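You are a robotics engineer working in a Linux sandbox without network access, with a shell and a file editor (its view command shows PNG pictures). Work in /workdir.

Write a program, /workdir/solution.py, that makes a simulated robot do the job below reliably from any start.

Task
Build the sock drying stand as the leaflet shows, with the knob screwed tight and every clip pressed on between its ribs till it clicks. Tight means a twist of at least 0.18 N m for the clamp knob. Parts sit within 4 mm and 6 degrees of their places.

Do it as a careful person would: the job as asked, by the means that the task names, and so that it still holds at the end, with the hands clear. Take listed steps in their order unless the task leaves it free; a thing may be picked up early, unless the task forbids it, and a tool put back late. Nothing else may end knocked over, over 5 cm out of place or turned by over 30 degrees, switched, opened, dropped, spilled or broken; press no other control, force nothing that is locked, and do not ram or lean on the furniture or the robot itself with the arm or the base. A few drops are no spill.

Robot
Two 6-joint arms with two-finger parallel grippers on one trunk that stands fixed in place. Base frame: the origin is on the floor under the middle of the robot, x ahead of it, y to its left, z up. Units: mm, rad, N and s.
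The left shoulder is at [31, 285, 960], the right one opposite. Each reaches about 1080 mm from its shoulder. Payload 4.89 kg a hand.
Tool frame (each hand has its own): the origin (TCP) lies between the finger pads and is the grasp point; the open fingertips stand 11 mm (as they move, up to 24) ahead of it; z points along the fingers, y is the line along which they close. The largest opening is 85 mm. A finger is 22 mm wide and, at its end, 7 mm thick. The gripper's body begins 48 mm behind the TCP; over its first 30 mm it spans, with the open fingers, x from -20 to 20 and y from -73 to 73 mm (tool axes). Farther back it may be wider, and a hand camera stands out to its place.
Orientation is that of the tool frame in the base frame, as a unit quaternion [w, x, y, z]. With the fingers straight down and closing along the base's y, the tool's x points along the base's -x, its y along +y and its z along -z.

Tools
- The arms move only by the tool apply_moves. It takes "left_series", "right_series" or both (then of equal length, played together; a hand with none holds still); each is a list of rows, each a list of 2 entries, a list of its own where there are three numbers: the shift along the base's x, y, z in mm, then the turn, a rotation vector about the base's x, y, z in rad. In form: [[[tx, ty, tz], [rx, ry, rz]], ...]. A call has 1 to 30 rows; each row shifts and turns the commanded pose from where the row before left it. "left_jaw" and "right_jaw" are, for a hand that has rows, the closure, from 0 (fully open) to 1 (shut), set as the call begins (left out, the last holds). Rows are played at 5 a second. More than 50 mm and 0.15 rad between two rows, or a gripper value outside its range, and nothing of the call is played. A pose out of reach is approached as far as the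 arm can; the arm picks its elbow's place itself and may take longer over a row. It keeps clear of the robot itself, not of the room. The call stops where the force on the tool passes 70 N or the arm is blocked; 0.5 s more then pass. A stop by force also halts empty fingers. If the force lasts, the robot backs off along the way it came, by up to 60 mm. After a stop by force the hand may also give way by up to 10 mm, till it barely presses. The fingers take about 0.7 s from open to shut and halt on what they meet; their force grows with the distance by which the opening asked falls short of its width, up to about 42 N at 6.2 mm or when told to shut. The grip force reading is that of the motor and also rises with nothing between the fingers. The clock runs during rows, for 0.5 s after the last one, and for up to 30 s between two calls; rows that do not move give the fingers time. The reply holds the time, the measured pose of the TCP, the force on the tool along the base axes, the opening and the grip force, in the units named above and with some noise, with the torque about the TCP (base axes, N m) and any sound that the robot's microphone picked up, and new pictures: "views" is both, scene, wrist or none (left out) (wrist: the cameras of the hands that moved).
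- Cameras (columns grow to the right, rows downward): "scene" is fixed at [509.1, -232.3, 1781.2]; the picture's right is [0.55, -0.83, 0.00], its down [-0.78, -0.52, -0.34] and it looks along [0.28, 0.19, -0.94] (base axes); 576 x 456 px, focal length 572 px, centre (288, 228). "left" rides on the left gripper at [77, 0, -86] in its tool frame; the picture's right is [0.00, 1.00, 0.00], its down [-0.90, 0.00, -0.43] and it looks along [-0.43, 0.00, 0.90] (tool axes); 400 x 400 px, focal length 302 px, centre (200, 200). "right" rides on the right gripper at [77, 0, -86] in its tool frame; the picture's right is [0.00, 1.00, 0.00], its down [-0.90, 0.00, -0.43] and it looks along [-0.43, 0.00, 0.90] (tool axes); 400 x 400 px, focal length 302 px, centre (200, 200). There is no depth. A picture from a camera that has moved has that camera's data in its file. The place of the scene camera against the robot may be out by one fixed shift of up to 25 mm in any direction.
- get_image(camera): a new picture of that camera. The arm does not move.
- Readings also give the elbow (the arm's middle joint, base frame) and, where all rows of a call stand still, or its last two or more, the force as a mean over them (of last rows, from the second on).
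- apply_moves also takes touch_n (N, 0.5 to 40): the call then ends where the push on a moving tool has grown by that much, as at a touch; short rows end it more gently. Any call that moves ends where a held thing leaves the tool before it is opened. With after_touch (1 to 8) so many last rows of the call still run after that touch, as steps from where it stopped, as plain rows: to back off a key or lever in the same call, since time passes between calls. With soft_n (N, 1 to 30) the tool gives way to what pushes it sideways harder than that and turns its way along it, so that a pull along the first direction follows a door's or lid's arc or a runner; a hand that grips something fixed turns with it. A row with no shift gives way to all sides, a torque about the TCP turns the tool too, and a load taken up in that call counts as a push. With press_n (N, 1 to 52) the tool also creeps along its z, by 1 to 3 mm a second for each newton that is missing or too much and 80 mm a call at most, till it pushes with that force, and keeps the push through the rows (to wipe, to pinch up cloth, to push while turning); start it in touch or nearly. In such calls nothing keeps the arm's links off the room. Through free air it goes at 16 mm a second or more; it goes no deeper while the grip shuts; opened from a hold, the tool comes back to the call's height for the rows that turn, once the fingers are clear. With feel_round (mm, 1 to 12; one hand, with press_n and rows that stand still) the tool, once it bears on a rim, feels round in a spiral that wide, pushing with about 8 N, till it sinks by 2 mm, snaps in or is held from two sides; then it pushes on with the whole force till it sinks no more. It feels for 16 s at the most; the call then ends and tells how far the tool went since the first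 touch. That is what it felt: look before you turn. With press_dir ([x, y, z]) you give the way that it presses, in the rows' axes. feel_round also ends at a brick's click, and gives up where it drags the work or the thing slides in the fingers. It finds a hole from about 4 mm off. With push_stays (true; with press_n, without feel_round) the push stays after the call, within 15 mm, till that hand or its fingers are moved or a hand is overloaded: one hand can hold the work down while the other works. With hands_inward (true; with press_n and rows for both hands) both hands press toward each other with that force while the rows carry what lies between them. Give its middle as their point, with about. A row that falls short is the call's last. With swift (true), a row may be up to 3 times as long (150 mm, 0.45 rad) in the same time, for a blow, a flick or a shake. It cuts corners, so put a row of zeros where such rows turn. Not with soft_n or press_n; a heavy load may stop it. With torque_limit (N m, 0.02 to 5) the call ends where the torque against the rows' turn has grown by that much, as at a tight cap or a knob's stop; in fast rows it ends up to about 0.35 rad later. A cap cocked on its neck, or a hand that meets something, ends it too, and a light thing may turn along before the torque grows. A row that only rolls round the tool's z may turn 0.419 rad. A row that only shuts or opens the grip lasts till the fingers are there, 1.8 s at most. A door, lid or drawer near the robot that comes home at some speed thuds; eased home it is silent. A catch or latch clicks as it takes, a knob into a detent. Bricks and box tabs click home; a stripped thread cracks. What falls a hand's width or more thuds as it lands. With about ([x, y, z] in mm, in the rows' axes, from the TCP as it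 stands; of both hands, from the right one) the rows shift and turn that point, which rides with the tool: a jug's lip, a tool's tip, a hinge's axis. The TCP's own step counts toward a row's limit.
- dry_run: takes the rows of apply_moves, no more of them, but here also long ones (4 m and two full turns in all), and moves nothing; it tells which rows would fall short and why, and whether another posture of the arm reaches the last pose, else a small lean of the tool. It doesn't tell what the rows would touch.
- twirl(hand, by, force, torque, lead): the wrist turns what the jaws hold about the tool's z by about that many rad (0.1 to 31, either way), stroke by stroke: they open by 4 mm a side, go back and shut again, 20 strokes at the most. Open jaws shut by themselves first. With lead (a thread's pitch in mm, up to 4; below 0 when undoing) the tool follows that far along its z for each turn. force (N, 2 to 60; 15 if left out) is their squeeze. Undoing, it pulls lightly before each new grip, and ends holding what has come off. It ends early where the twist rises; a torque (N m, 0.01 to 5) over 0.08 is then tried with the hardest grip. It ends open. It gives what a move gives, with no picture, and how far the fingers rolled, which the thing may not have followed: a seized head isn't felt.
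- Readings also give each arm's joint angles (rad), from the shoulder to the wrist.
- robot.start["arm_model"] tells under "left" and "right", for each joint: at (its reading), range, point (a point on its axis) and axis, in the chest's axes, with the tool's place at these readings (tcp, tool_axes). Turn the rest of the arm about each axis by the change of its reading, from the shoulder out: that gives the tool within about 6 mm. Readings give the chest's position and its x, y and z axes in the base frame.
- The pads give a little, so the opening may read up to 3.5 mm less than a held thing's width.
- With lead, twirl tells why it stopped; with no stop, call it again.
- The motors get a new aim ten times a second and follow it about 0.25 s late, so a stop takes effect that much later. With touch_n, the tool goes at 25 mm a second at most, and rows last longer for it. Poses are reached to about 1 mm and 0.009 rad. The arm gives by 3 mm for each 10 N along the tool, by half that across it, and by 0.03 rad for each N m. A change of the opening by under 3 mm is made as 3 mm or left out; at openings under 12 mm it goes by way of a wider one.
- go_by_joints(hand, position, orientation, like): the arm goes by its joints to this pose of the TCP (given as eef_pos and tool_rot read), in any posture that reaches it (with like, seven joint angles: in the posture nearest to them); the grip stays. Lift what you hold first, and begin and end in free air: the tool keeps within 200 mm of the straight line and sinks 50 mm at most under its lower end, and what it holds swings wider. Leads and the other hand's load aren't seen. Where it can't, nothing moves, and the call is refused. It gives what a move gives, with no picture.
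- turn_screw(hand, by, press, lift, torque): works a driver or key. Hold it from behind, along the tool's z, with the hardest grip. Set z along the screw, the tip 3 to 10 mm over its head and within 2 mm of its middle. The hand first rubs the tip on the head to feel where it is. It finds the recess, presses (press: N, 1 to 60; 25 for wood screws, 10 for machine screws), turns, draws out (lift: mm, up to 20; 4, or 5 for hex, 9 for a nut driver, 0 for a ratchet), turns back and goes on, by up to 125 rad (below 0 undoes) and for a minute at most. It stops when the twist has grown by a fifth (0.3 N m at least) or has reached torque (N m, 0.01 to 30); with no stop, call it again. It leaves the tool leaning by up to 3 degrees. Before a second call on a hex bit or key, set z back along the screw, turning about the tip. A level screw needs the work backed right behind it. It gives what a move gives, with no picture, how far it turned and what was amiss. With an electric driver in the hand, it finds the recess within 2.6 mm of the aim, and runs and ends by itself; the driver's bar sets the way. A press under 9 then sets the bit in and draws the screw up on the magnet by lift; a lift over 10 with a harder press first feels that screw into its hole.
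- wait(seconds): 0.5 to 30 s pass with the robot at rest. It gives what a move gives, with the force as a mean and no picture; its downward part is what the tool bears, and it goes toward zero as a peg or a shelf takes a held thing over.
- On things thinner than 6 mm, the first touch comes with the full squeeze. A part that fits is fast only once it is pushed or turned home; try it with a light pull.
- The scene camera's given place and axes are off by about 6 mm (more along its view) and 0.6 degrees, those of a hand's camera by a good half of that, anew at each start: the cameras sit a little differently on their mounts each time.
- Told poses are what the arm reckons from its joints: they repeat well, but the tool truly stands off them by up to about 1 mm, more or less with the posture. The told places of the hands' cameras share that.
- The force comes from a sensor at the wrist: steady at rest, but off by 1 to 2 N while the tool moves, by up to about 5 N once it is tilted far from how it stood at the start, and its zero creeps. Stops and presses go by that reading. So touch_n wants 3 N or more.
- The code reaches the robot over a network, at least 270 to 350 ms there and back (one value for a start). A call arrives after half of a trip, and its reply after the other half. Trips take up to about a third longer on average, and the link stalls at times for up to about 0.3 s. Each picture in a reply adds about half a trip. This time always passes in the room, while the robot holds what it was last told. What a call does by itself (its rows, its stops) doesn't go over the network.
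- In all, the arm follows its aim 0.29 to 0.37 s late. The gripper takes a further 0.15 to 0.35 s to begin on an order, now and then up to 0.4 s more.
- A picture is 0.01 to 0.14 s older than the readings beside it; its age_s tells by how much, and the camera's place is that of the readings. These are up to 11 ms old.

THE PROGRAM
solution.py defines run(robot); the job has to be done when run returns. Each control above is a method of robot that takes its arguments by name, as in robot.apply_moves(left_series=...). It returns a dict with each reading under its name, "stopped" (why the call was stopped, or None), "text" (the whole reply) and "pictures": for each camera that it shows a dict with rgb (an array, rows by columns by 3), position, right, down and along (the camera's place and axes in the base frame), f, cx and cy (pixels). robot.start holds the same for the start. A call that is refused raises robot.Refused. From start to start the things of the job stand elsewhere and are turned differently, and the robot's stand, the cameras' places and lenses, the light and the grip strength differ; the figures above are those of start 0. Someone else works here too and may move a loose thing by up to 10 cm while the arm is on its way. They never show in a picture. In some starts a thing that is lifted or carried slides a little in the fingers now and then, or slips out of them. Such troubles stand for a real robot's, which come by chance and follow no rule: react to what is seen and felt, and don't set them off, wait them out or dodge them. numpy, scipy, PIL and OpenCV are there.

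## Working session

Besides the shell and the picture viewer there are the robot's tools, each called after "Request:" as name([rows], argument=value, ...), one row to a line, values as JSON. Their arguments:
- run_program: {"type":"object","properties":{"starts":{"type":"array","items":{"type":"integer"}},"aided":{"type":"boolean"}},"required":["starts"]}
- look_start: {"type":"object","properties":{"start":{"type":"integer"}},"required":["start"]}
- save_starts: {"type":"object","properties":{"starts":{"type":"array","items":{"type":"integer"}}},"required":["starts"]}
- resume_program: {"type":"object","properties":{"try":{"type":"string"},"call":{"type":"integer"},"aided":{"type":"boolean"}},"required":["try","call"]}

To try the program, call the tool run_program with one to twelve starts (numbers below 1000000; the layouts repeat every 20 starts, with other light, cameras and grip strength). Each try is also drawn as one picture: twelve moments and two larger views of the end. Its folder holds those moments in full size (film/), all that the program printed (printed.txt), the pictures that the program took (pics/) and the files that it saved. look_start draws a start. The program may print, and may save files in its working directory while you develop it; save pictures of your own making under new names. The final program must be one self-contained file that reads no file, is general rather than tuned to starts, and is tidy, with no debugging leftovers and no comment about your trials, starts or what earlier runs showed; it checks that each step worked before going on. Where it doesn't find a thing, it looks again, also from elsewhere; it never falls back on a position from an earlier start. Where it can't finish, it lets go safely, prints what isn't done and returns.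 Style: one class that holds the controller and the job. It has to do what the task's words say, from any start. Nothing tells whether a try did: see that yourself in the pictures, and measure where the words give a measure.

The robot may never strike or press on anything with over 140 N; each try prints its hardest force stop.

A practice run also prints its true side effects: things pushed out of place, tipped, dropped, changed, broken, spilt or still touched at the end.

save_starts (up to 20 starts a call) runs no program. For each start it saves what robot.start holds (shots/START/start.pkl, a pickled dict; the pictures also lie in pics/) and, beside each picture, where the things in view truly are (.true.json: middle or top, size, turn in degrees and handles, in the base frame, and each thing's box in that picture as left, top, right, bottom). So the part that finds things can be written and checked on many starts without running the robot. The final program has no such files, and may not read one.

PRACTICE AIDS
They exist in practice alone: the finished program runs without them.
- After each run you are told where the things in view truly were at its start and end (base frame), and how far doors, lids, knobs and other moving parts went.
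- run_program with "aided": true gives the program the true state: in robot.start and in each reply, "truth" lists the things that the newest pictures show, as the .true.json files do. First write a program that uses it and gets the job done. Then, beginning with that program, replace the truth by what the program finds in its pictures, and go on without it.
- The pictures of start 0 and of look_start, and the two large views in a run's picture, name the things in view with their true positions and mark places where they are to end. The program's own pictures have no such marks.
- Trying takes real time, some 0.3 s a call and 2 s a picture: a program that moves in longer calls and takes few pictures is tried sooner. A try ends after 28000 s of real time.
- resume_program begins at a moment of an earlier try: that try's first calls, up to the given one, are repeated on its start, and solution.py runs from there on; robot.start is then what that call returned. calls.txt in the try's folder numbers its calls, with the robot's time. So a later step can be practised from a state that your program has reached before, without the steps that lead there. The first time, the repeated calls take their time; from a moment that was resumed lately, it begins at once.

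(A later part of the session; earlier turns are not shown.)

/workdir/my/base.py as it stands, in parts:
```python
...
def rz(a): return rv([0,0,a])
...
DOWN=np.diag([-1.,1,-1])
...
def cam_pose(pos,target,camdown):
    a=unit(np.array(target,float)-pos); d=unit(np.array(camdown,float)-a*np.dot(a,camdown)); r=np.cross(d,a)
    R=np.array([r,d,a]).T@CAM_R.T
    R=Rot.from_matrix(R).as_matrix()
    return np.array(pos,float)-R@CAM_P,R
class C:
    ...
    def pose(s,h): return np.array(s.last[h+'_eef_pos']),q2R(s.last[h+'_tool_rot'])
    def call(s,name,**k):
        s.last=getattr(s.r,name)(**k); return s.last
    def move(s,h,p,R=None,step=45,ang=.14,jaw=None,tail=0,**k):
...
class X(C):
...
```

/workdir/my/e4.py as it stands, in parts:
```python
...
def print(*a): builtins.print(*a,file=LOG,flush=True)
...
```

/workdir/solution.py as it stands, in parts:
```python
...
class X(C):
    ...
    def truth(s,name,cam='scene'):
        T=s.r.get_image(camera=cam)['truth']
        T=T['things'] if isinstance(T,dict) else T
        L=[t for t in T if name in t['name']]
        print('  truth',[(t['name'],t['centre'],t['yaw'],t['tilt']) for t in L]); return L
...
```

```bash
cd /workdir && python3 - <<'E'
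import pickle,cv2,numpy as np
pics=[]
for s in (0,4,6,9,11,17):
    S=pickle.load(open(f'runs/006_start{s}/shots.pkl','rb')); pics+= [S[0]['pic'],S[3]['pic']]
S=pickle.load(open('runs/007_start38/shots.pkl','rb')); pics+=[S[i]['pic'] for i in (0,1,3,5,7,13,14,15,20,21)]
S=pickle.load(open('runs/005_start18/shots.pkl','rb')); pics+=[S[i]['pic'] for i in (5,9)]
tiles=[]
for p in pics:
    im=cv2.GaussianBlur(p['rgb'].astype(np.float32),(0,0),.8)+4
    L=np.log(im); r=L[...,0]-L[...,1]; b=L[...,2]-L[...,1]; l=L.mean(2)
    m=(r>.05)&(b<-.1)&(b>-.7)&(l>4.2)
    ref=np.median(L[m],0); print(np.exp(ref).round(),round(ref[0]-ref[1],2),round(ref[2]-ref[1],2),end=' | ')
    L=L-ref; r=L[...,0]-L[...,1]; b=L[...,2]-L[...,1]; l=L.mean(2)
    t=np.full((220,470,3),255,np.uint8); t[:]=(60,0,60)
    idx=np.random.permutation(160000)[:60000]
    rr,bb,ll,cc=r.ravel()[idx],b.ravel()[idx],l.ravel()[idx],p['rgb'].reshape(-1,3)[idx][:,::-1]
    t[np.clip(110-bb*90,0,219).astype(int),np.clip(170+rr*90,0,229).astype(int)]=cc
    t[np.clip(70-ll*90,0,219).astype(int),np.clip(300+(bb-rr)*120,235,469).astype(int)]=cc
    for k in (-1,-.5,0,.5,1):
        cv2.line(t,(int(170+k*90),0),(int(170+k*90),5),(0,255,0)); cv2.line(t,(0,int(110-k*90)),(5,int(110-k*90)),(0,255,0))
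        if k>=-.5: cv2.line(t,(int(300+k*120),0),(int(300+k*120),5),(0,255,0))
        cv2.line(t,(464,int(70-k*90)),(469,int(70-k*90)),(0,255,0))
    tiles.append(np.pad(t,((1,1),(1,1),(0,0))))
cv2.imwrite('tmp/a.png',np.vstack([np.hstack(tiles[k:k+4]) for k in range(0,24,4)]))
E
```

```text
[162. 134. 101.] 0.19 -0.28 | [171. 137. 103.] 0.22 -0.28 | [178. 146. 110.] 0.2 -0.28 | [208. 162. 119.] 0.25 -0.31 | [173. 141. 110.] 0.2 -0.25 | [189. 156. 120.] 0.19 -0.26 | [189. 160. 126.] 0.17 -0.24 | [186. 161. 127.] 0.14 -0.24 | [208. 178. 142.] 0.16 -0.22 | [206. 178. 147.] 0.15 -0.19 | [176. 149. 126.] 0.17 -0.17 | [200. 161. 134.] 0.22 -0.18 | [158. 121.  88.] 0.26 -0.32 | [189. 154. 115.] 0.21 -0.29 | [175. 141. 107.] 0.22 -0.27 | [171. 138. 105.] 0.22 -0.28 | [180. 149. 112.] 0.19 -0.28 | [208. 171. 129.] 0.2 -0.28 | [193. 158. 119.] 0.2 -0.28 | [186. 153. 115.] 0.19 -0.28 | [199. 164. 124.] 0.19 -0.28 | [209. 173. 131.] 0.19 -0.28 | [207. 167. 137.] 0.22 -0.19 | [157. 129. 109.] 0.19 -0.18 | 
```

View /workdir/tmp/a.png

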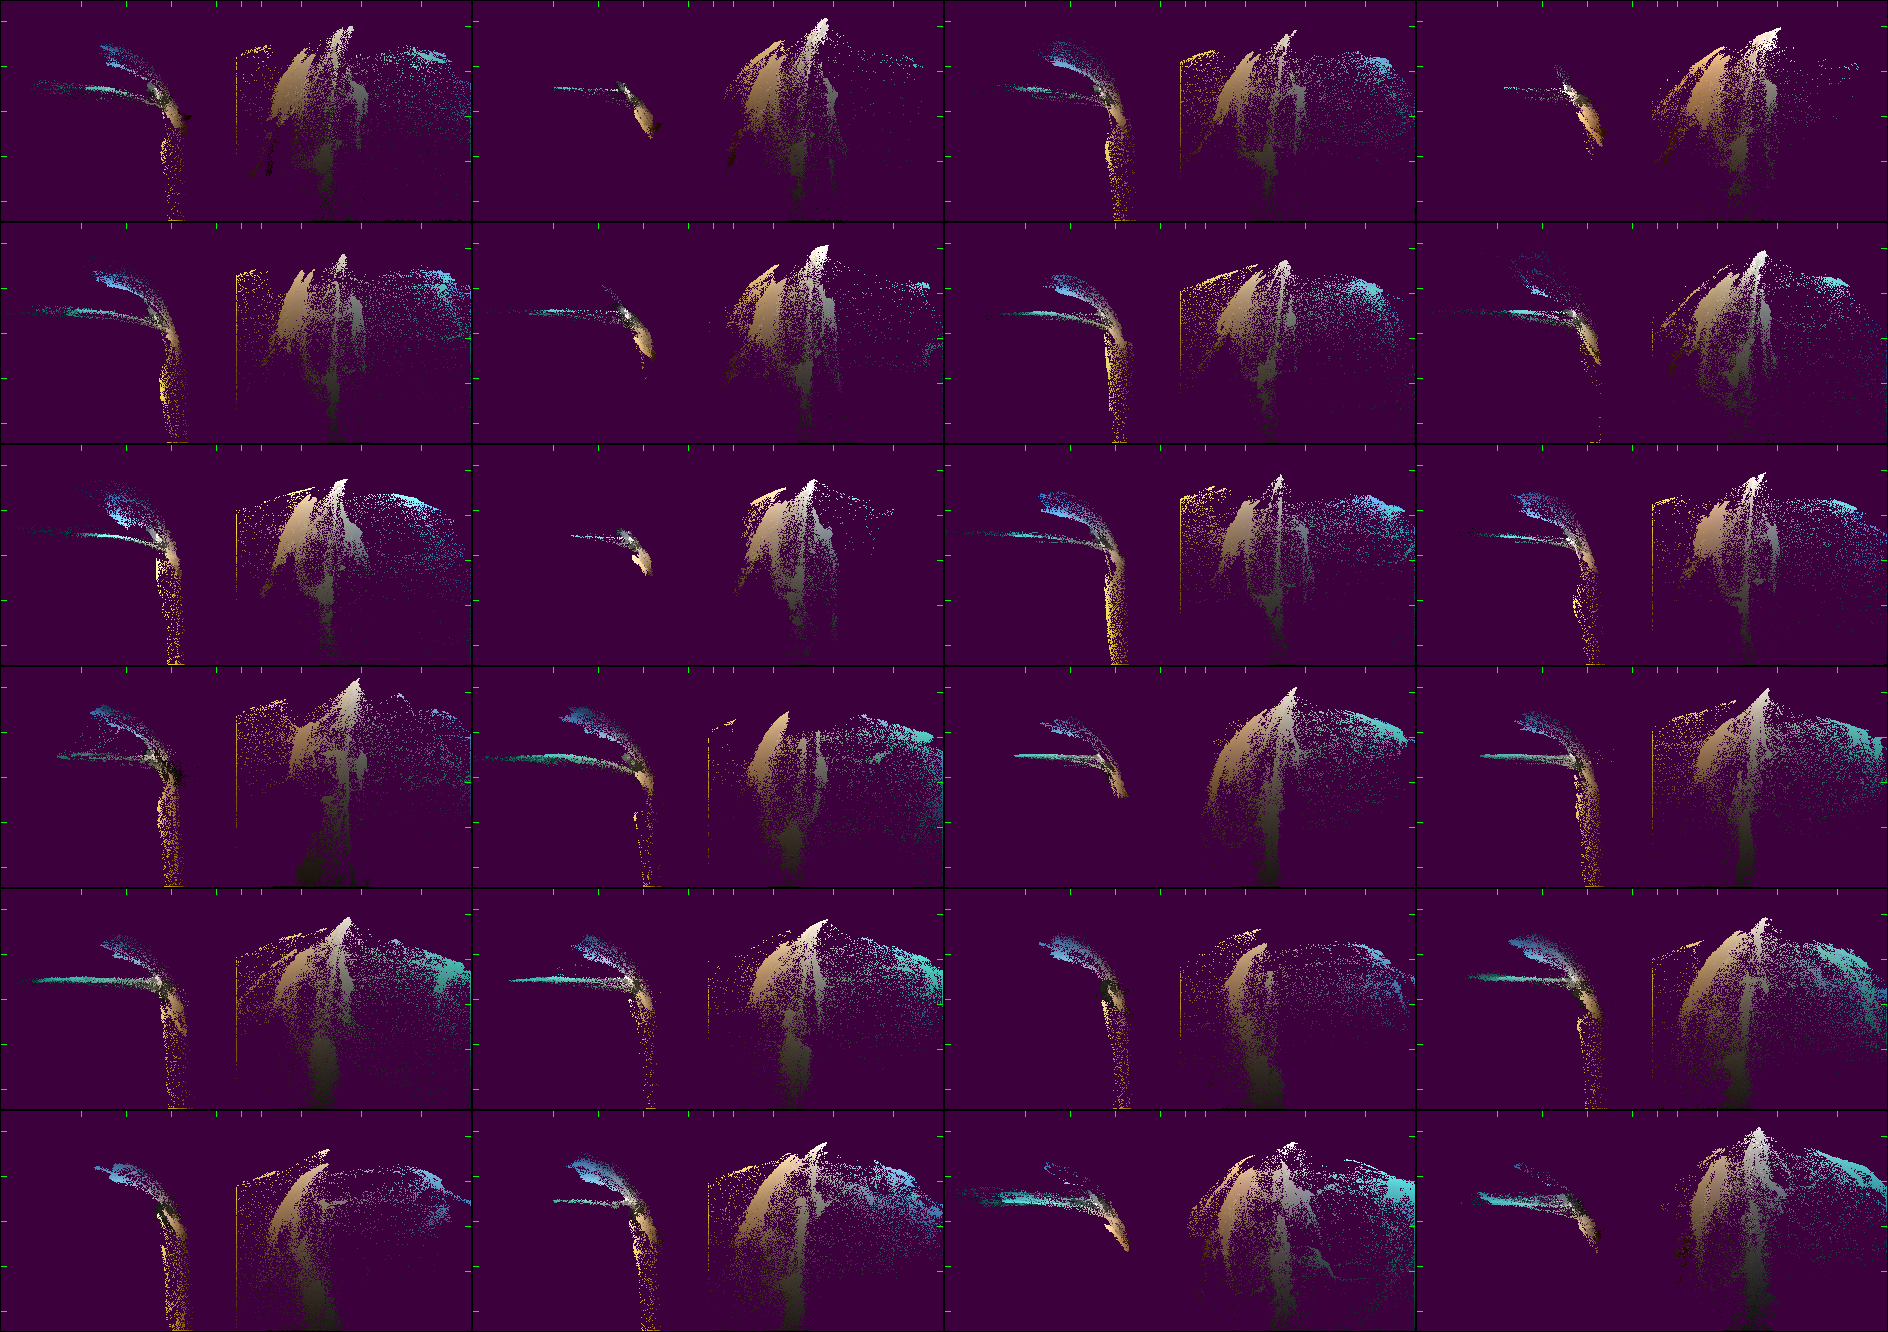

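```bash
cd /workdir && cat > my/e5.py <<'E'
def run(robot):
    c=X(robot); shots=[]
    def both(goals,tail=0):
        ser={}; n=1
        for h,(p,R) in goals.items():
            p0,R0=c.pose(h); d=p-p0; w=Rot.from_matrix(R@R0.T).as_rotvec(); ser[h]=(d,w)
            n=max(n,int(np.ceil(max(np.linalg.norm(d)/48,np.linalg.norm(w)/.145))))
        k={h+'_series':[[list(map(float,d/n)),list(map(float,w/n))]]*n+[[[0,0,0],[0,0,0]]]*tail for h,(d,w) in ser.items()}
        r=c.call('apply_moves',views='wrist',**k)
        for h in goals: shots.append(dict(tag=tag,cam=h,pic=r['pictures'][h],truth=r.get('truth'),state={k:v for k,v in r.items() if k not in('pictures','truth')}))
        if r['stopped']: print(r['stopped'])
    tag='survey'
    for yl,yr in ((120,-450),(320,-260),(520,-70)):
        both({h:cam_pose(np.array([700.,y,1170]),[850,y,740],[1,0,0]) for h,y in (('left',yl),('right',yr))})
    T=robot.start['truth']; T=T['things'] if isinstance(T,dict) else T
    F=np.array([t for t in T if 'foot' in t['name']][0]['centre'],float)
    tag='calib'
    for h,by in (('right',-420),('left',420)):
        if np.hypot(F[0]-60,F[1]-by)<850:
            a=np.arctan2(F[1]-by,F[0]-60)
            for d in (1.4,-1.4):
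                both({h:(np.array([F[0],F[1],860.]),rz(a+d)@DOWN)},tail=2)
            c.move(h,[650,by*.8,1000],DOWN)
    pickle.dump(shots,open('shots.pkl','wb'))
E
cat my/base.py my/e5.py > solution.py
```

```text
(no output)
```

Request:
run_program(starts=[20,21,22,23,24,25,26,27,29,32,34,37], aided=true)

```text
start 20: the program ran to its end; ended at 9 s after 3 calls; force stops 0; side effects: none; picture: runs/008_start20/film.png
truly, at the start (base frame, mm): stand foot middle [884.0, -57.0, 762.0], turned -145.0 degrees; square pole middle [690.0, 296.0, 753.0], turned 89.0 degrees; arm hub middle [685.0, -123.0, 752.0], turned 87.0 degrees; stand arm middle [799.0, 325.0, 762.0], turned -94.0 degrees; stand arm middle [799.0, 145.0, 746.0], turned 54.0 degrees; stand arm middle [1078.0, 207.0, 746.0], turned 80.0 degrees; stand arm middle [998.0, 355.0, 749.0], turned 81.0 degrees; clamp knob middle [674.0, -350.0, 751.0], turned 107.0 degrees; blue sock clip middle [851.0, -239.0, 766.0], turned -65.0 degrees; blue sock clip middle [747.0, -287.0, 766.0], turned -81.0 degrees; blue sock clip middle [752.0, -365.0, 766.0], turned -68.0 degrees; blue sock clip middle [750.0, -435.0, 748.0], turned -6.0 degrees; yellow sock clip middle [922.0, -276.0, 766.0], turned -92.0 degrees; yellow sock clip middle [956.0, -235.0, 766.0], turned -107.0 degrees; yellow sock clip middle [975.0, -344.0, 766.0], turned -67.0 degrees; yellow sock clip middle [925.0, -413.0, 748.0], turned -178.0 degrees
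truly, at the end (base frame, mm): stand foot middle [884.0, -57.0, 762.0], turned -145.0 degrees; square pole middle [690.0, 296.0, 753.0], turned 89.0 degrees; arm hub middle [685.0, -123.0, 752.0], turned 87.0 degrees; stand arm middle [799.0, 325.0, 762.0], turned -94.0 degrees; stand arm middle [799.0, 145.0, 746.0], turned 54.0 degrees; stand arm middle [1078.0, 207.0, 746.0], turned 80.0 degrees; stand arm middle [998.0, 355.0, 749.0], turned 81.0 degrees; clamp knob middle [674.0, -350.0, 751.0], turned 107.0 degrees; blue sock clip middle [851.0, -239.0, 766.0], turned -65.0 degrees; blue sock clip middle [747.0, -287.0, 766.0], turned -81.0 degrees; yellow sock clip middle [922.0, -276.0, 766.0], turned -92.0 degrees; yellow sock clip middle [956.0, -235.0, 766.0], turned -107.0 degrees; yellow sock clip middle [975.0, -344.0, 766.0], turned -67.0 degrees; yellow sock clip middle [925.0, -413.0, 748.0], turned -178.0 degrees; wooden batten middle [867.0, 323.0, 752.0], turned -94.0 degrees

start 21: the program ran to its end; ended at 9 s after 3 calls; force stops 0; side effects: none; picture: runs/008_start21/film.png
truly, at the start (base frame, mm): stand foot middle [818.0, -15.0, 762.0], turned 49.0 degrees; square pole middle [672.0, 286.0, 753.0], turned 102.0 degrees; arm hub middle [674.0, -211.0, 752.0], turned -136.0 degrees; stand arm middle [1094.0, 392.0, 746.0], turned -113.0 degrees; stand arm middle [844.0, 317.0, 762.0], turned -94.0 degrees; stand arm middle [738.0, 200.0, 746.0], turned -91.0 degrees; stand arm middle [878.0, 221.0, 746.0], turned 13.0 degrees; clamp knob middle [702.0, -377.0, 751.0], turned 156.0 degrees; blue sock clip middle [823.0, -214.0, 766.0], turned -76.0 degrees; blue sock clip middle [798.0, -296.0, 748.0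], turned 114.0 degrees; blue sock clip middle [851.0, -410.0, 766.0], turned -75.0 degrees; blue sock clip middle [850.0, -450.0, 766.0], turned -93.0 degrees; yellow sock clip middle [936.0, -203.0, 766.0], turned -116.0 degrees; yellow sock clip middle [959.0, -293.0, 766.0], turned -94.0 degrees; yellow sock clip middle [867.0, -356.0, 766.0], turned -90.0 degrees; yellow sock clip middle [973.0, -475.0, 766.0], turned -111.0 degrees
truly, at the end (base frame, mm): stand foot middle [818.0, -15.0, 762.0], turned 49.0 degrees; square pole middle [672.0, 286.0, 753.0], turned 102.0 degrees; arm hub middle [674.0, -211.0, 752.0], turned -136.0 degrees; stand arm middle [1094.0, 392.0, 746.0], turned -113.0 degrees; stand arm middle [844.0, 317.0, 762.0], turned -94.0 degrees; stand arm middle [738.0, 200.0, 746.0], turned -91.0 degrees; stand arm middle [878.0, 221.0, 746.0], turned 13.0 degrees; clamp knob middle [702.0, -377.0, 751.0], turned 156.0 degrees; blue sock clip middle [823.0, -214.0, 766.0], turned -76.0 degrees; blue sock clip middle [798.0, -296.0, 748.0], turned 114.0 degrees; blue sock clip middle [851.0, -410.0, 766.0], turned -75.0 degrees; blue sock clip middle [850.0, -450.0, 766.0], turned -93.0 degrees; yellow sock clip middle [936.0, -203.0, 766.0], turned -116.0 degrees; yellow sock clip middle [959.0, -293.0, 766.0], turned -94.0 degrees; yellow sock clip middle [867.0, -356.0, 766.0], turned -90.0 degrees; yellow sock clip middle [973.0, -475.0, 766.0], turned -111.0 degrees

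start 22: the program ran to its end; ended at 34 s after 9 calls; force stops 0; side effects: none; picture: runs/008_start22/film.png
truly, at the start (base frame, mm): stand foot middle [707.0, 79.0, 762.0], turned 70.0 degrees; square pole middle [639.0, 330.0, 753.0], turned 93.0 degrees; arm hub middle [753.0, -93.0, 752.0], turned 43.0 degrees; stand arm middle [901.0, 378.0, 762.0], turned -85.0 degrees; stand arm middle [779.0, 423.0, 746.0], turned -62.0 degrees; stand arm middle [794.0, 287.0, 746.0], turned 16.0 degrees; stand arm middle [914.0, 176.0, 746.0], turned -179.0 degrees; clamp knob middle [694.0, -198.0, 751.0], turned -97.0 degrees; blue sock clip middle [794.0, -187.0, 766.0], turned -112.0 degrees; blue sock clip middle [837.0, -112.0, 766.0], turned -83.0 degrees; blue sock clip middle [799.0, -253.0, 748.0], turned -78.0 degrees; blue sock clip middle [759.0, -367.0, 766.0], turned -64.0 degrees; yellow sock clip middle [918.0, -172.0, 766.0], turned -70.0 degrees; yellow sock clip middle [931.0, -242.0, 766.0], turned -108.0 degrees; yellow sock clip middle [998.0, -240.0, 766.0], turned -122.0 degrees; yellow sock clip middle [952.0, -326.0, 748.0], turned 137.0 degrees
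truly, at the end (base frame, mm): stand foot middle [707.0, 79.0, 762.0], turned 70.0 degrees; square pole middle [639.0, 330.0, 753.0], turned 93.0 degrees; arm hub middle [753.0, -93.0, 752.0], turned 43.0 degrees; stand arm middle [901.0, 378.0, 762.0], turned -85.0 degrees; stand arm middle [779.0, 423.0, 746.0], turned -62.0 degrees; stand arm middle [794.0, 287.0, 746.0], turned 16.0 degrees; stand arm middle [914.0, 176.0, 746.0], turned -179.0 degrees; clamp knob middle [694.0, -198.0, 751.0], turned -97.0 degrees; blue sock clip middle [794.0, -187.0, 766.0], turned -112.0 degrees; blue sock clip middle [837.0, -112.0, 766.0], turned -83.0 degrees; blue sock clip middle [799.0, -253.0, 748.0], turned -78.0 degrees; blue sock clip middle [759.0, -367.0, 766.0], turned -64.0 degrees; yellow sock clip middle [918.0, -172.0, 766.0], turned -70.0 degrees; yellow sock clip middle [931.0, -242.0, 766.0], turned -108.0 degrees; yellow sock clip middle [998.0, -240.0, 766.0], turned -122.0 degrees; yellow sock clip middle [952.0, -326.0, 748.0], turned 137.0 degrees

start 23: the program ran to its end; ended at 8 s after 3 calls; force stops 0; side effects: none; picture: runs/008_start23/film.png
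truly, at the start (base frame, mm): stand foot middle [851.0, 27.0, 762.0], turned 155.0 degrees; square pole middle [704.0, 412.0, 753.0], turned 98.0 degrees; arm hub middle [852.0, -454.0, 752.0], turned -72.0 degrees; stand arm middle [827.0, 431.0, 762.0], turned -92.0 degrees; stand arm middle [872.0, 430.0, 762.0], turned -92.0 degrees; stand arm middle [973.0, 301.0, 746.0], turned -88.0 degrees; stand arm middle [836.0, 276.0, 746.0], turned 89.0 degrees; clamp knob middle [719.0, -204.0, 751.0], turned -78.0 degrees; blue sock clip middle [814.0, -179.0, 766.0], turned -114.0 degrees; blue sock clip middle [843.0, -232.0, 766.0], turned -123.0 degrees; blue sock clip middle [813.0, -282.0, 766.0], turned -110.0 degrees; blue sock clip middle [908.0, -284.0, 766.0], turned -86.0 degrees; yellow sock clip middle [892.0, -160.0, 766.0], turned -118.0 degrees; yellow sock clip middle [970.0, -216.0, 748.0], turned 112.0 degrees; yellow sock clip middle [1027.0, -306.0, 766.0], turned -56.0 degrees; yellow sock clip middle [913.0, -349.0, 766.0], turned -122.0 degrees
truly, at the end (base frame, mm): stand foot middle [851.0, 27.0, 762.0], turned 155.0 degrees; square pole middle [704.0, 412.0, 753.0], turned 98.0 degrees; stand arm middle [827.0, 431.0, 762.0], turned -92.0 degrees; stand arm middle [872.0, 430.0, 762.0], turned -92.0 degrees; stand arm middle [973.0, 301.0, 746.0], turned -88.0 degrees; stand arm middle [836.0, 276.0, 746.0], turned 89.0 degrees; clamp knob middle [719.0, -204.0, 751.0], turned -78.0 degrees; blue sock clip middle [814.0, -179.0, 766.0], turned -114.0 degrees; blue sock clip middle [843.0, -232.0, 766.0], turned -123.0 degrees; blue sock clip middle [813.0, -282.0, 766.0], turned -110.0 degrees; blue sock clip middle [908.0,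 -284.0, 766.0], turned -86.0 degrees; yellow sock clip middle [892.0, -160.0, 766.0], turned -118.0 degrees; yellow sock clip middle [970.0, -216.0, 748.0], turned 112.0 degrees; yellow sock clip middle [913.0, -349.0, 766.0], turned -122.0 degrees; wooden batten middle [895.0, 432.0, 752.0], turned -92.0 degrees

start 24: the program ran to its end; ended at 8 s after 3 calls; force stops 0; side effects: none; picture: runs/008_start24/film.png
truly, at the start (base frame, mm): stand foot middle [849.0, 9.0, 762.0], turned -6.0 degrees; square pole middle [713.0, 384.0, 753.0], turned 92.0 degrees; arm hub middle [719.0, -377.0, 752.0], turned 47.0 degrees; stand arm middle [653.0, 408.0, 746.0], turned -95.0 degrees; stand arm middle [819.0, 421.0, 762.0], turned -92.0 degrees; stand arm middle [881.0, 196.0, 746.0], turned 163.0 degrees; stand arm middle [1103.0, 346.0, 746.0], turned -100.0 degrees; clamp knob middle [730.0, -180.0, 751.0], turned 154.0 degrees; blue sock clip middle [850.0, -153.0, 748.0], turned 39.0 degrees; blue sock clip middle [808.0, -241.0, 748.0], turned -174.0 degrees; blue sock clip middle [816.0, -294.0, 766.0], turned -95.0 degrees; blue sock clip middle [911.0, -307.0, 766.0], turned -85.0 degrees; yellow sock clip middle [938.0, -140.0, 766.0], turned -117.0 degrees; yellow sock clip middle [947.0, -227.0, 748.0], turned 18.0 degrees; yellow sock clip middle [995.0, -331.0, 748.0], turned 125.0 degrees; yellow sock clip middle [888.0, -390.0, 766.0], turned -75.0 degrees
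truly, at the end (base frame, mm): stand foot middle [849.0, 9.0, 762.0], turned -6.0 degrees; square pole middle [713.0, 384.0, 753.0], turned 92.0 degrees; stand arm middle [653.0, 408.0, 746.0], turned -95.0 degrees; stand arm middle [819.0, 421.0, 762.0], turned -92.0 degrees; stand arm middle [881.0, 196.0, 746.0], turned 163.0 degrees; stand arm middle [1103.0, 346.0, 746.0], turned -100.0 degrees; clamp knob middle [730.0, -180.0, 751.0], turned 154.0 degrees; blue sock clip middle [850.0, -153.0, 748.0], turned 39.0 degrees; blue sock clip middle [808.0, -241.0, 748.0], turned -174.0 degrees; blue sock clip middle [816.0, -294.0, 766.0], turned -95.0 degrees; blue sock clip middle [911.0, -307.0, 766.0], turned -85.0 degrees; yellow sock clip middle [938.0, -140.0, 766.0], turned -117.0 degrees; yellow sock clip middle [947.0, -227.0, 748.0], turned 18.0 degrees; yellow sock clip middle [995.0, -331.0, 748.0], turned 125.0 degrees; wooden batten middle [841.0, 422.0, 752.0], turned -92.0 degrees; sock stand leaflet middle [1107.0, 16.0, 873.0], turned -89.0 degrees

start 25: the program ran to its end; ended at 9 s after 3 calls; force stops 0; side effects: none; picture: runs/008_start25/film.png
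truly, at the start (base frame, mm): stand foot middle [820.0, -38.0, 762.0], turned 180.0 degrees; square pole middle [691.0, 315.0, 753.0], turned 86.0 degrees; arm hub middle [696.0, -306.0, 752.0], turned 121.0 degrees; stand arm middle [629.0, 255.0, 746.0], turned 91.0 degrees; stand arm middle [866.0, 329.0, 762.0], turned -102.0 degrees; stand arm middle [780.0, 172.0, 746.0], turned -64.0 degrees; stand arm middle [963.0, 164.0, 746.0], turned -174.0 degrees; clamp knob middle [703.0, -440.0, 751.0], turned -116.0 degrees; blue sock clip middle [825.0, -182.0, 766.0], turned -103.0 degrees; blue sock clip middle [810.0, -325.0, 748.0], turned -156.0 degrees; blue sock clip middle [919.0, -349.0, 766.0], turned -82.0 degrees; blue sock clip middle [808.0, -469.0, 766.0], turned -66.0 degrees; yellow sock clip middle [940.0, -280.0, 766.0], turned -125.0 degrees; yellow sock clip middle [1005.0, -288.0, 766.0], turned -108.0 degrees; yellow sock clip middle [957.0, -412.0, 766.0], turned -108.0 degrees; yellow sock clip middle [804.0, -407.0, 766.0], turned -121.0 degrees
truly, at the end (base frame, mm): stand foot middle [820.0, -38.0, 762.0], turned 180.0 degrees; square pole middle [691.0, 315.0, 753.0], turned 86.0 degrees; arm hub middle [696.0, -306.0, 752.0], turned 121.0 degrees; stand arm middle [629.0, 255.0, 746.0], turned 91.0 degrees; stand arm middle [866.0, 329.0, 762.0], turned -102.0 degrees; stand arm middle [780.0, 172.0, 746.0], turned -64.0 degrees; stand arm middle [963.0, 164.0, 746.0], turned -174.0 degrees; blue sock clip middle [825.0, -182.0, 766.0], turned -103.0 degrees; blue sock clip middle [810.0, -325.0, 748.0], turned -156.0 degrees; blue sock clip middle [919.0, -349.0, 766.0], turned -82.0 degrees; yellow sock clip middle [940.0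, -280.0, 766.0], turned -125.0 degrees; yellow sock clip middle [1005.0, -288.0, 766.0], turned -108.0 degrees; wooden batten middle [889.0, 327.0, 752.0], turned -102.0 degrees

start 26: the program ran to its end; ended at 37 s after 9 calls; force stops 0; side effects: none; picture: runs/008_start26/film.png
truly, at the start (base frame, mm): stand foot middle [742.0, 38.0, 762.0], turned -24.0 degrees; square pole middle [700.0, 381.0, 753.0], turned 90.0 degrees; arm hub middle [936.0, -94.0, 752.0], turned -163.0 degrees; stand arm middle [647.0, 335.0, 746.0], turned -96.0 degrees; stand arm middle [917.0, 277.0, 746.0], turned -93.0 degrees; stand arm middle [855.0, 390.0, 762.0], turned -77.0 degrees; stand arm middle [899.0, 400.0, 762.0], turned -77.0 degrees; clamp knob middle [756.0, -268.0, 751.0], turned -71.0 degrees; blue sock clip middle [781.0, -164.0, 766.0], turned -89.0 degrees; blue sock clip middle [855.0, -220.0, 766.0], turned -96.0 degrees; blue sock clip middle [842.0, -283.0, 748.0], turned 150.0 degrees; blue sock clip middle [805.0, -402.0, 748.0], turned 49.0 degrees; yellow sock clip middle [935.0, -160.0, 766.0], turned -99.0 degrees; yellow sock clip middle [950.0, -234.0, 748.0], turned -161.0 degrees; yellow sock clip middle [918.0, -309.0, 766.0], turned -86.0 degrees; yellow sock clip middle [1040.0, -358.0, 766.0], turned -125.0 degrees
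truly, at the end (base frame, mm): stand foot middle [742.0, 38.0, 762.0], turned -24.0 degrees; square pole middle [700.0, 381.0, 753.0], turned 90.0 degrees; arm hub middle [936.0, -94.0, 752.0], turned -163.0 degrees; stand arm middle [647.0, 335.0, 746.0], turned -96.0 degrees; stand arm middle [917.0, 277.0, 746.0], turned -93.0 degrees; stand arm middle [855.0, 390.0, 762.0], turned -77.0 degrees; stand arm middle [899.0, 400.0, 762.0], turned -77.0 degrees; clamp knob middle [756.0, -268.0, 751.0], turned -71.0 degrees; blue sock clip middle [781.0, -164.0, 766.0], turned -89.0 degrees; blue sock clip middle [855.0, -220.0, 766.0], turned -96.0 degrees; blue sock clip middle [842.0, -283.0, 748.0], turned 150.0 degrees; blue sock clip middle [805.0, -402.0, 748.0], turned 49.0 degrees; yellow sock clip middle [935.0, -160.0, 766.0], turned -99.0 degrees; yellow sock clip middle [950.0, -234.0, 748.0], turned -161.0 degrees; yellow sock clip middle [918.0, -309.0, 766.0], turned -86.0 degrees; yellow sock clip middle [1040.0, -358.0, 766.0], turned -125.0 degrees

start 27: the program ran to its end; ended at 9 s after 3 calls; force stops 0; side effects: none; picture: runs/008_start27/film.png
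truly, at the start (base frame, mm): stand foot middle [876.0, 112.0, 762.0], turned -166.0 degrees; square pole middle [649.0, 337.0, 753.0], turned 81.0 degrees; arm hub middle [687.0, -407.0, 752.0], turned 76.0 degrees; stand arm middle [783.0, 293.0, 746.0], turned 38.0 degrees; stand arm middle [816.0, 434.0, 762.0], turned -102.0 degrees; stand arm middle [1033.0, 247.0, 746.0], turned 75.0 degrees; stand arm middle [904.0, 415.0, 762.0], turned -102.0 degrees; clamp knob middle [763.0, -249.0, 751.0], turned -118.0 degrees; blue sock clip middle [759.0, -174.0, 766.0], turned -122.0 degrees; blue sock clip middle [841.0, -236.0, 766.0], turned -99.0 degrees; blue sock clip middle [751.0, -323.0, 766.0], turned -68.0 degrees; blue sock clip middle [821.0, -332.0, 766.0], turned -67.0 degrees; yellow sock clip middle [855.0, -140.0, 748.0], turned 111.0 degrees; yellow sock clip middle [920.0, -200.0, 766.0], turned -85.0 degrees; yellow sock clip middle [979.0, -238.0, 766.0], turned -82.0 degrees; yellow sock clip middle [1001.0, -359.0, 766.0], turned -84.0 degrees
truly, at the end (base frame, mm): stand foot middle [876.0, 112.0, 762.0], turned -166.0 degrees; square pole middle [649.0, 337.0, 753.0], turned 81.0 degrees; arm hub middle [687.0, -407.0, 752.0], turned 76.0 degrees; stand arm middle [783.0, 293.0, 746.0], turned 38.0 degrees; stand arm middle [816.0, 434.0, 762.0], turned -102.0 degrees; stand arm middle [1033.0, 247.0, 746.0], turned 75.0 degrees; stand arm middle [904.0, 415.0, 762.0], turned -102.0 degrees; clamp knob middle [763.0, -249.0, 751.0], turned -118.0 degrees; blue sock clip middle [759.0, -174.0, 766.0], turned -122.0 degrees; blue sock clip middle [841.0, -236.0, 766.0], turned -99.0 degrees; blue sock clip middle [751.0, -323.0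, 766.0], turned -68.0 degrees; blue sock clip middle [821.0, -332.0, 766.0], turned -67.0 degrees; yellow sock clip middle [855.0, -140.0, 748.0], turned 111.0 degrees; yellow sock clip middle [920.0, -200.0, 766.0], turned -85.0 degrees; yellow sock clip middle [979.0, -238.0, 766.0], turned -82.0 degrees; yellow sock clip middle [1001.0, -359.0, 766.0], turned -84.0 degrees

start 29: the program ran to its end; ended at 8 s after 3 calls; force stops 0; side effects: none; picture: runs/008_start29/film.png
truly, at the start (base frame, mm): stand foot middle [902.0, 94.0, 762.0], turned 179.0 degrees; square pole middle [736.0, 171.0, 753.0], turned 34.0 degrees; arm hub middle [723.0, 21.0, 752.0], turned 39.0 degrees; stand arm middle [716.0, 362.0, 746.0], turned -19.0 degrees; stand arm middle [712.0, 580.0, 746.0], turned 10.0 degrees; stand arm middle [889.0, 317.0, 746.0], turned 63.0 degrees; stand arm middle [940.0, 352.0, 746.0], turned 73.0 degrees; clamp knob middle [746.0, -160.0, 751.0], turned -92.0 degrees; blue sock clip middle [804.0, -67.0, 748.0], turned 177.0 degrees; blue sock clip middle [835.0, -127.0, 766.0], turned -90.0 degrees; blue sock clip middle [823.0, -192.0, 748.0], turned -92.0 degrees; blue sock clip middle [745.0, -273.0, 766.0], turned -96.0 degrees; yellow sock clip middle [929.0, -36.0, 766.0], turned -71.0 degrees; yellow sock clip middle [974.0, -115.0, 748.0], turned -13.0 degrees; yellow sock clip middle [959.0, -194.0, 766.0], turned -85.0 degrees; yellow sock clip middle [924.0, -279.0, 766.0], turned -108.0 degrees
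truly, at the end (base frame, mm): stand foot middle [902.0, 94.0, 762.0], turned 179.0 degrees; square pole middle [736.0, 171.0, 753.0], turned 34.0 degrees; arm hub middle [723.0, 21.0, 752.0], turned 39.0 degrees; stand arm middle [716.0, 362.0, 746.0], turned -19.0 degrees; stand arm middle [712.0, 580.0, 746.0], turned 10.0 degrees; stand arm middle [889.0, 317.0, 746.0], turned 63.0 degrees; stand arm middle [940.0, 352.0, 746.0], turned 73.0 degrees; clamp knob middle [746.0, -160.0, 751.0], turned -92.0 degrees; blue sock clip middle [804.0, -67.0, 748.0], turned 177.0 degrees; blue sock clip middle [835.0, -127.0, 766.0], turned -90.0 degrees; blue sock clip middle [823.0, -192.0, 748.0], turned -92.0 degrees; blue sock clip middle [745.0, -273.0, 766.0], turned -96.0 degrees; yellow sock clip middle [929.0, -36.0, 766.0], turned -71.0 degrees; yellow sock clip middle [974.0, -115.0, 748.0], turned -13.0 degrees; yellow sock clip middle [959.0, -194.0, 766.0], turned -85.0 degrees; yellow sock clip middle [924.0, -279.0, 766.0], turned -108.0 degrees

start 32: the program ran to its end; ended at 36 s after 9 calls; force stops 0; side effects: none; picture: runs/008_start32/film.png
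truly, at the start (base frame, mm): stand foot middle [740.0, -21.0, 762.0], turned 79.0 degrees; square pole middle [698.0, 390.0, 753.0], turned 91.0 degrees; arm hub middle [957.0, 5.0, 752.0], turned -23.0 degrees; stand arm middle [875.0, 176.0, 746.0], turned 32.0 degrees; stand arm middle [995.0, 454.0, 746.0], turned -90.0 degrees; stand arm middle [622.0, 350.0, 746.0], turned -76.0 degrees; stand arm middle [780.0, 335.0, 746.0], turned -63.0 degrees; clamp knob middle [735.0, -298.0, 751.0], turned -73.0 degrees; blue sock clip middle [757.0, -196.0, 748.0], turned -54.0 degrees; blue sock clip middle [842.0, -213.0, 748.0], turned -107.0 degrees; blue sock clip middle [818.0, -299.0, 766.0], turned -89.0 degrees; blue sock clip middle [840.0, -399.0, 766.0], turned -113.0 degrees; yellow sock clip middle [934.0, -165.0, 766.0], turned -120.0 degrees; yellow sock clip middle [1001.0, -169.0, 766.0], turned -75.0 degrees; yellow sock clip middle [984.0, -281.0, 748.0], turned -14.0 degrees; yellow sock clip middle [954.0, -382.0, 766.0], turned -110.0 degrees
truly, at the end (base frame, mm): stand foot middle [740.0, -21.0, 762.0], turned 79.0 degrees; square pole middle [698.0, 390.0, 753.0], turned 91.0 degrees; arm hub middle [957.0, 5.0, 752.0], turned -23.0 degrees; stand arm middle [875.0, 176.0, 746.0], turned 32.0 degrees; stand arm middle [995.0, 454.0, 746.0], turned -90.0 degrees; stand arm middle [622.0, 350.0, 746.0], turned -76.0 degrees; stand arm middle [780.0, 335.0, 746.0], turned -63.0 degrees; clamp knob middle [735.0, -298.0, 751.0], turned -73.0 degrees; blue sock clip middle [757.0, -196.0, 748.0], turned -54.0 degrees; blue sock clip middle [842.0, -213.0, 748.0], turned -107.0 degrees; blue sock clip middle [818.0, -299.0, 766.0],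 turned -89.0 degrees; blue sock clip middle [840.0, -399.0, 766.0], turned -113.0 degrees; yellow sock clip middle [934.0, -165.0, 766.0], turned -120.0 degrees; yellow sock clip middle [1001.0, -169.0, 766.0], turned -75.0 degrees; yellow sock clip middle [984.0, -281.0, 748.0], turned -14.0 degrees; yellow sock clip middle [954.0, -382.0, 766.0], turned -110.0 degrees

start 34: the program ran to its end; ended at 37 s after 9 calls; force stops 0; side effects: none; picture: runs/008_start34/film.png
truly, at the start (base frame, mm): stand foot middle [753.0, -15.0, 762.0], turned 97.0 degrees; square pole middle [701.0, 430.0, 753.0], turned 74.0 degrees; arm hub middle [669.0, -319.0, 752.0], turned -74.0 degrees; stand arm middle [800.0, 205.0, 746.0], turned -33.0 degrees; stand arm middle [878.0, 415.0, 762.0], turned -92.0 degrees; stand arm middle [964.0, 240.0, 746.0], turned -137.0 degrees; stand arm middle [1099.0, 283.0, 746.0], turned 177.0 degrees; clamp knob middle [698.0, -203.0, 751.0], turned 58.0 degrees; blue sock clip middle [948.0, -94.0, 748.0], turned -8.0 degrees; blue sock clip middle [791.0, -234.0, 766.0], turned -121.0 degrees; blue sock clip middle [953.0, -206.0, 766.0], turned -112.0 degrees; blue sock clip middle [741.0, -388.0, 766.0], turned -111.0 degrees; yellow sock clip middle [830.0, -177.0, 766.0], turned -82.0 degrees; yellow sock clip middle [889.0, -231.0, 766.0], turned -83.0 degrees; yellow sock clip middle [1065.0, -274.0, 766.0], turned -101.0 degrees; yellow sock clip middle [927.0, -359.0, 748.0], turned -22.0 degrees
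truly, at the end (base frame, mm): stand foot middle [753.0, -15.0, 762.0], turned 97.0 degrees; square pole middle [701.0, 430.0, 753.0], turned 74.0 degrees; arm hub middle [669.0, -319.0, 752.0], turned -74.0 degrees; stand arm middle [800.0, 205.0, 746.0], turned -33.0 degrees; stand arm middle [878.0, 415.0, 762.0], turned -92.0 degrees; stand arm middle [964.0, 240.0, 746.0], turned -137.0 degrees; stand arm middle [1099.0, 283.0, 746.0], turned 177.0 degrees; clamp knob middle [698.0, -203.0, 751.0], turned 58.0 degrees; blue sock clip middle [948.0, -94.0, 748.0], turned -8.0 degrees; blue sock clip middle [791.0, -234.0, 766.0], turned -121.0 degrees; blue sock clip middle [953.0, -206.0, 766.0], turned -112.0 degrees; blue sock clip middle [741.0, -388.0, 766.0], turned -111.0 degrees; yellow sock clip middle [830.0, -177.0, 766.0], turned -82.0 degrees; yellow sock clip middle [889.0, -231.0, 766.0], turned -83.0 degrees; yellow sock clip middle [1065.0, -274.0, 766.0], turned -101.0 degrees; yellow sock clip middle [927.0, -359.0, 748.0], turned -22.0 degrees

start 37: the program ran to its end; ended at 9 s after 3 calls; force stops 0; side effects: none; picture: runs/008_start37/film.png
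truly, at the start (base frame, mm): stand foot middle [884.0, 171.0, 762.0], turned 23.0 degrees; square pole middle [651.0, 491.0, 753.0], turned 96.0 degrees; arm hub middle [722.0, 124.0, 752.0], turned -88.0 degrees; stand arm middle [777.0, 481.0, 762.0], turned -52.0 degrees; stand arm middle [827.0, 359.0, 746.0], turned -163.0 degrees; stand arm middle [848.0, 536.0, 762.0], turned -52.0 degrees; stand arm middle [884.0, 563.0, 762.0], turned -52.0 degrees; clamp knob middle [762.0, -114.0, 751.0], turned -4.0 degrees; blue sock clip middle [818.0, -51.0, 766.0], turned -89.0 degrees; blue sock clip middle [715.0, -33.0, 766.0], turned -63.0 degrees; blue sock clip middle [734.0, -190.0, 748.0], turned -58.0 degrees; blue sock clip middle [782.0, -254.0, 766.0], turned -71.0 degrees; yellow sock clip middle [881.0, -27.0, 766.0], turned -111.0 degrees; yellow sock clip middle [957.0, -24.0, 766.0], turned -107.0 degrees; yellow sock clip middle [932.0, -131.0, 748.0], turned -171.0 degrees; yellow sock clip middle [1021.0, -144.0, 766.0], turned -66.0 degrees
truly, at the end (base frame, mm): stand foot middle [884.0, 171.0, 762.0], turned 23.0 degrees; square pole middle [651.0, 491.0, 753.0], turned 96.0 degrees; arm hub middle [722.0, 124.0, 752.0], turned -88.0 degrees; stand arm middle [777.0, 481.0, 762.0], turned -52.0 degrees; stand arm middle [827.0, 359.0, 746.0], turned -163.0 degrees; stand arm middle [848.0, 536.0, 762.0], turned -52.0 degrees; stand arm middle [884.0, 563.0, 762.0], turned -52.0 degrees; clamp knob middle [762.0, -114.0, 751.0], turned -4.0 degrees; blue sock clip middle [818.0, -51.0, 766.0], turned -89.0 degrees; blue sock clip middle [715.0, -33.0, 766.0], turned -63.0 degrees; blue sock clip middle [734.0, -190.0, 748.0], turned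 -58.0 degrees; blue sock clip middle [782.0, -254.0, 766.0], turned -71.0 degrees; yellow sock clip middle [881.0, -27.0, 766.0], turned -111.0 degrees; yellow sock clip middle [957.0, -24.0, 766.0], turned -107.0 degrees; yellow sock clip middle [932.0, -131.0, 748.0], turned -171.0 degrees; yellow sock clip middle [1021.0, -144.0, 766.0], turned -66.0 degrees
```

```bash
cd /workdir
python3 - <<'E'
import pickle,cv2,numpy as np
rows=[]
for s in (20,24,29,37):
    S=pickle.load(open(f'runs/008_start{s}/shots.pkl','rb'))
    rows.append(np.hstack([cv2.resize(S[i]['pic']['rgb'][...,::-1],(320,320),interpolation=cv2.INTER_AREA) for i in (1,3,5,0,2,4)]))
cv2.imwrite('tmp/a.png',np.vstack(rows))
for s in (20,21,22,23,24,25,26,27,29,32,34,37):
    S=pickle.load(open(f'runs/008_start{s}/shots.pkl','rb')); seen={}
    for sh in S:
        T=sh['truth']; T=T['things'] if isinstance(T,dict) else T
        for t in T:
            if 'batten' in t['name'] or 'leaflet' in t['name']: seen[t['name']]=(t['centre'],t['size'],t['yaw'],t['tilt'])
    print(s,list(seen.values()))
E
```

```text
20 []
21 []
22 []
23 []
24 []
25 []
26 []
27 []
29 []
32 []
34 []
37 []
```

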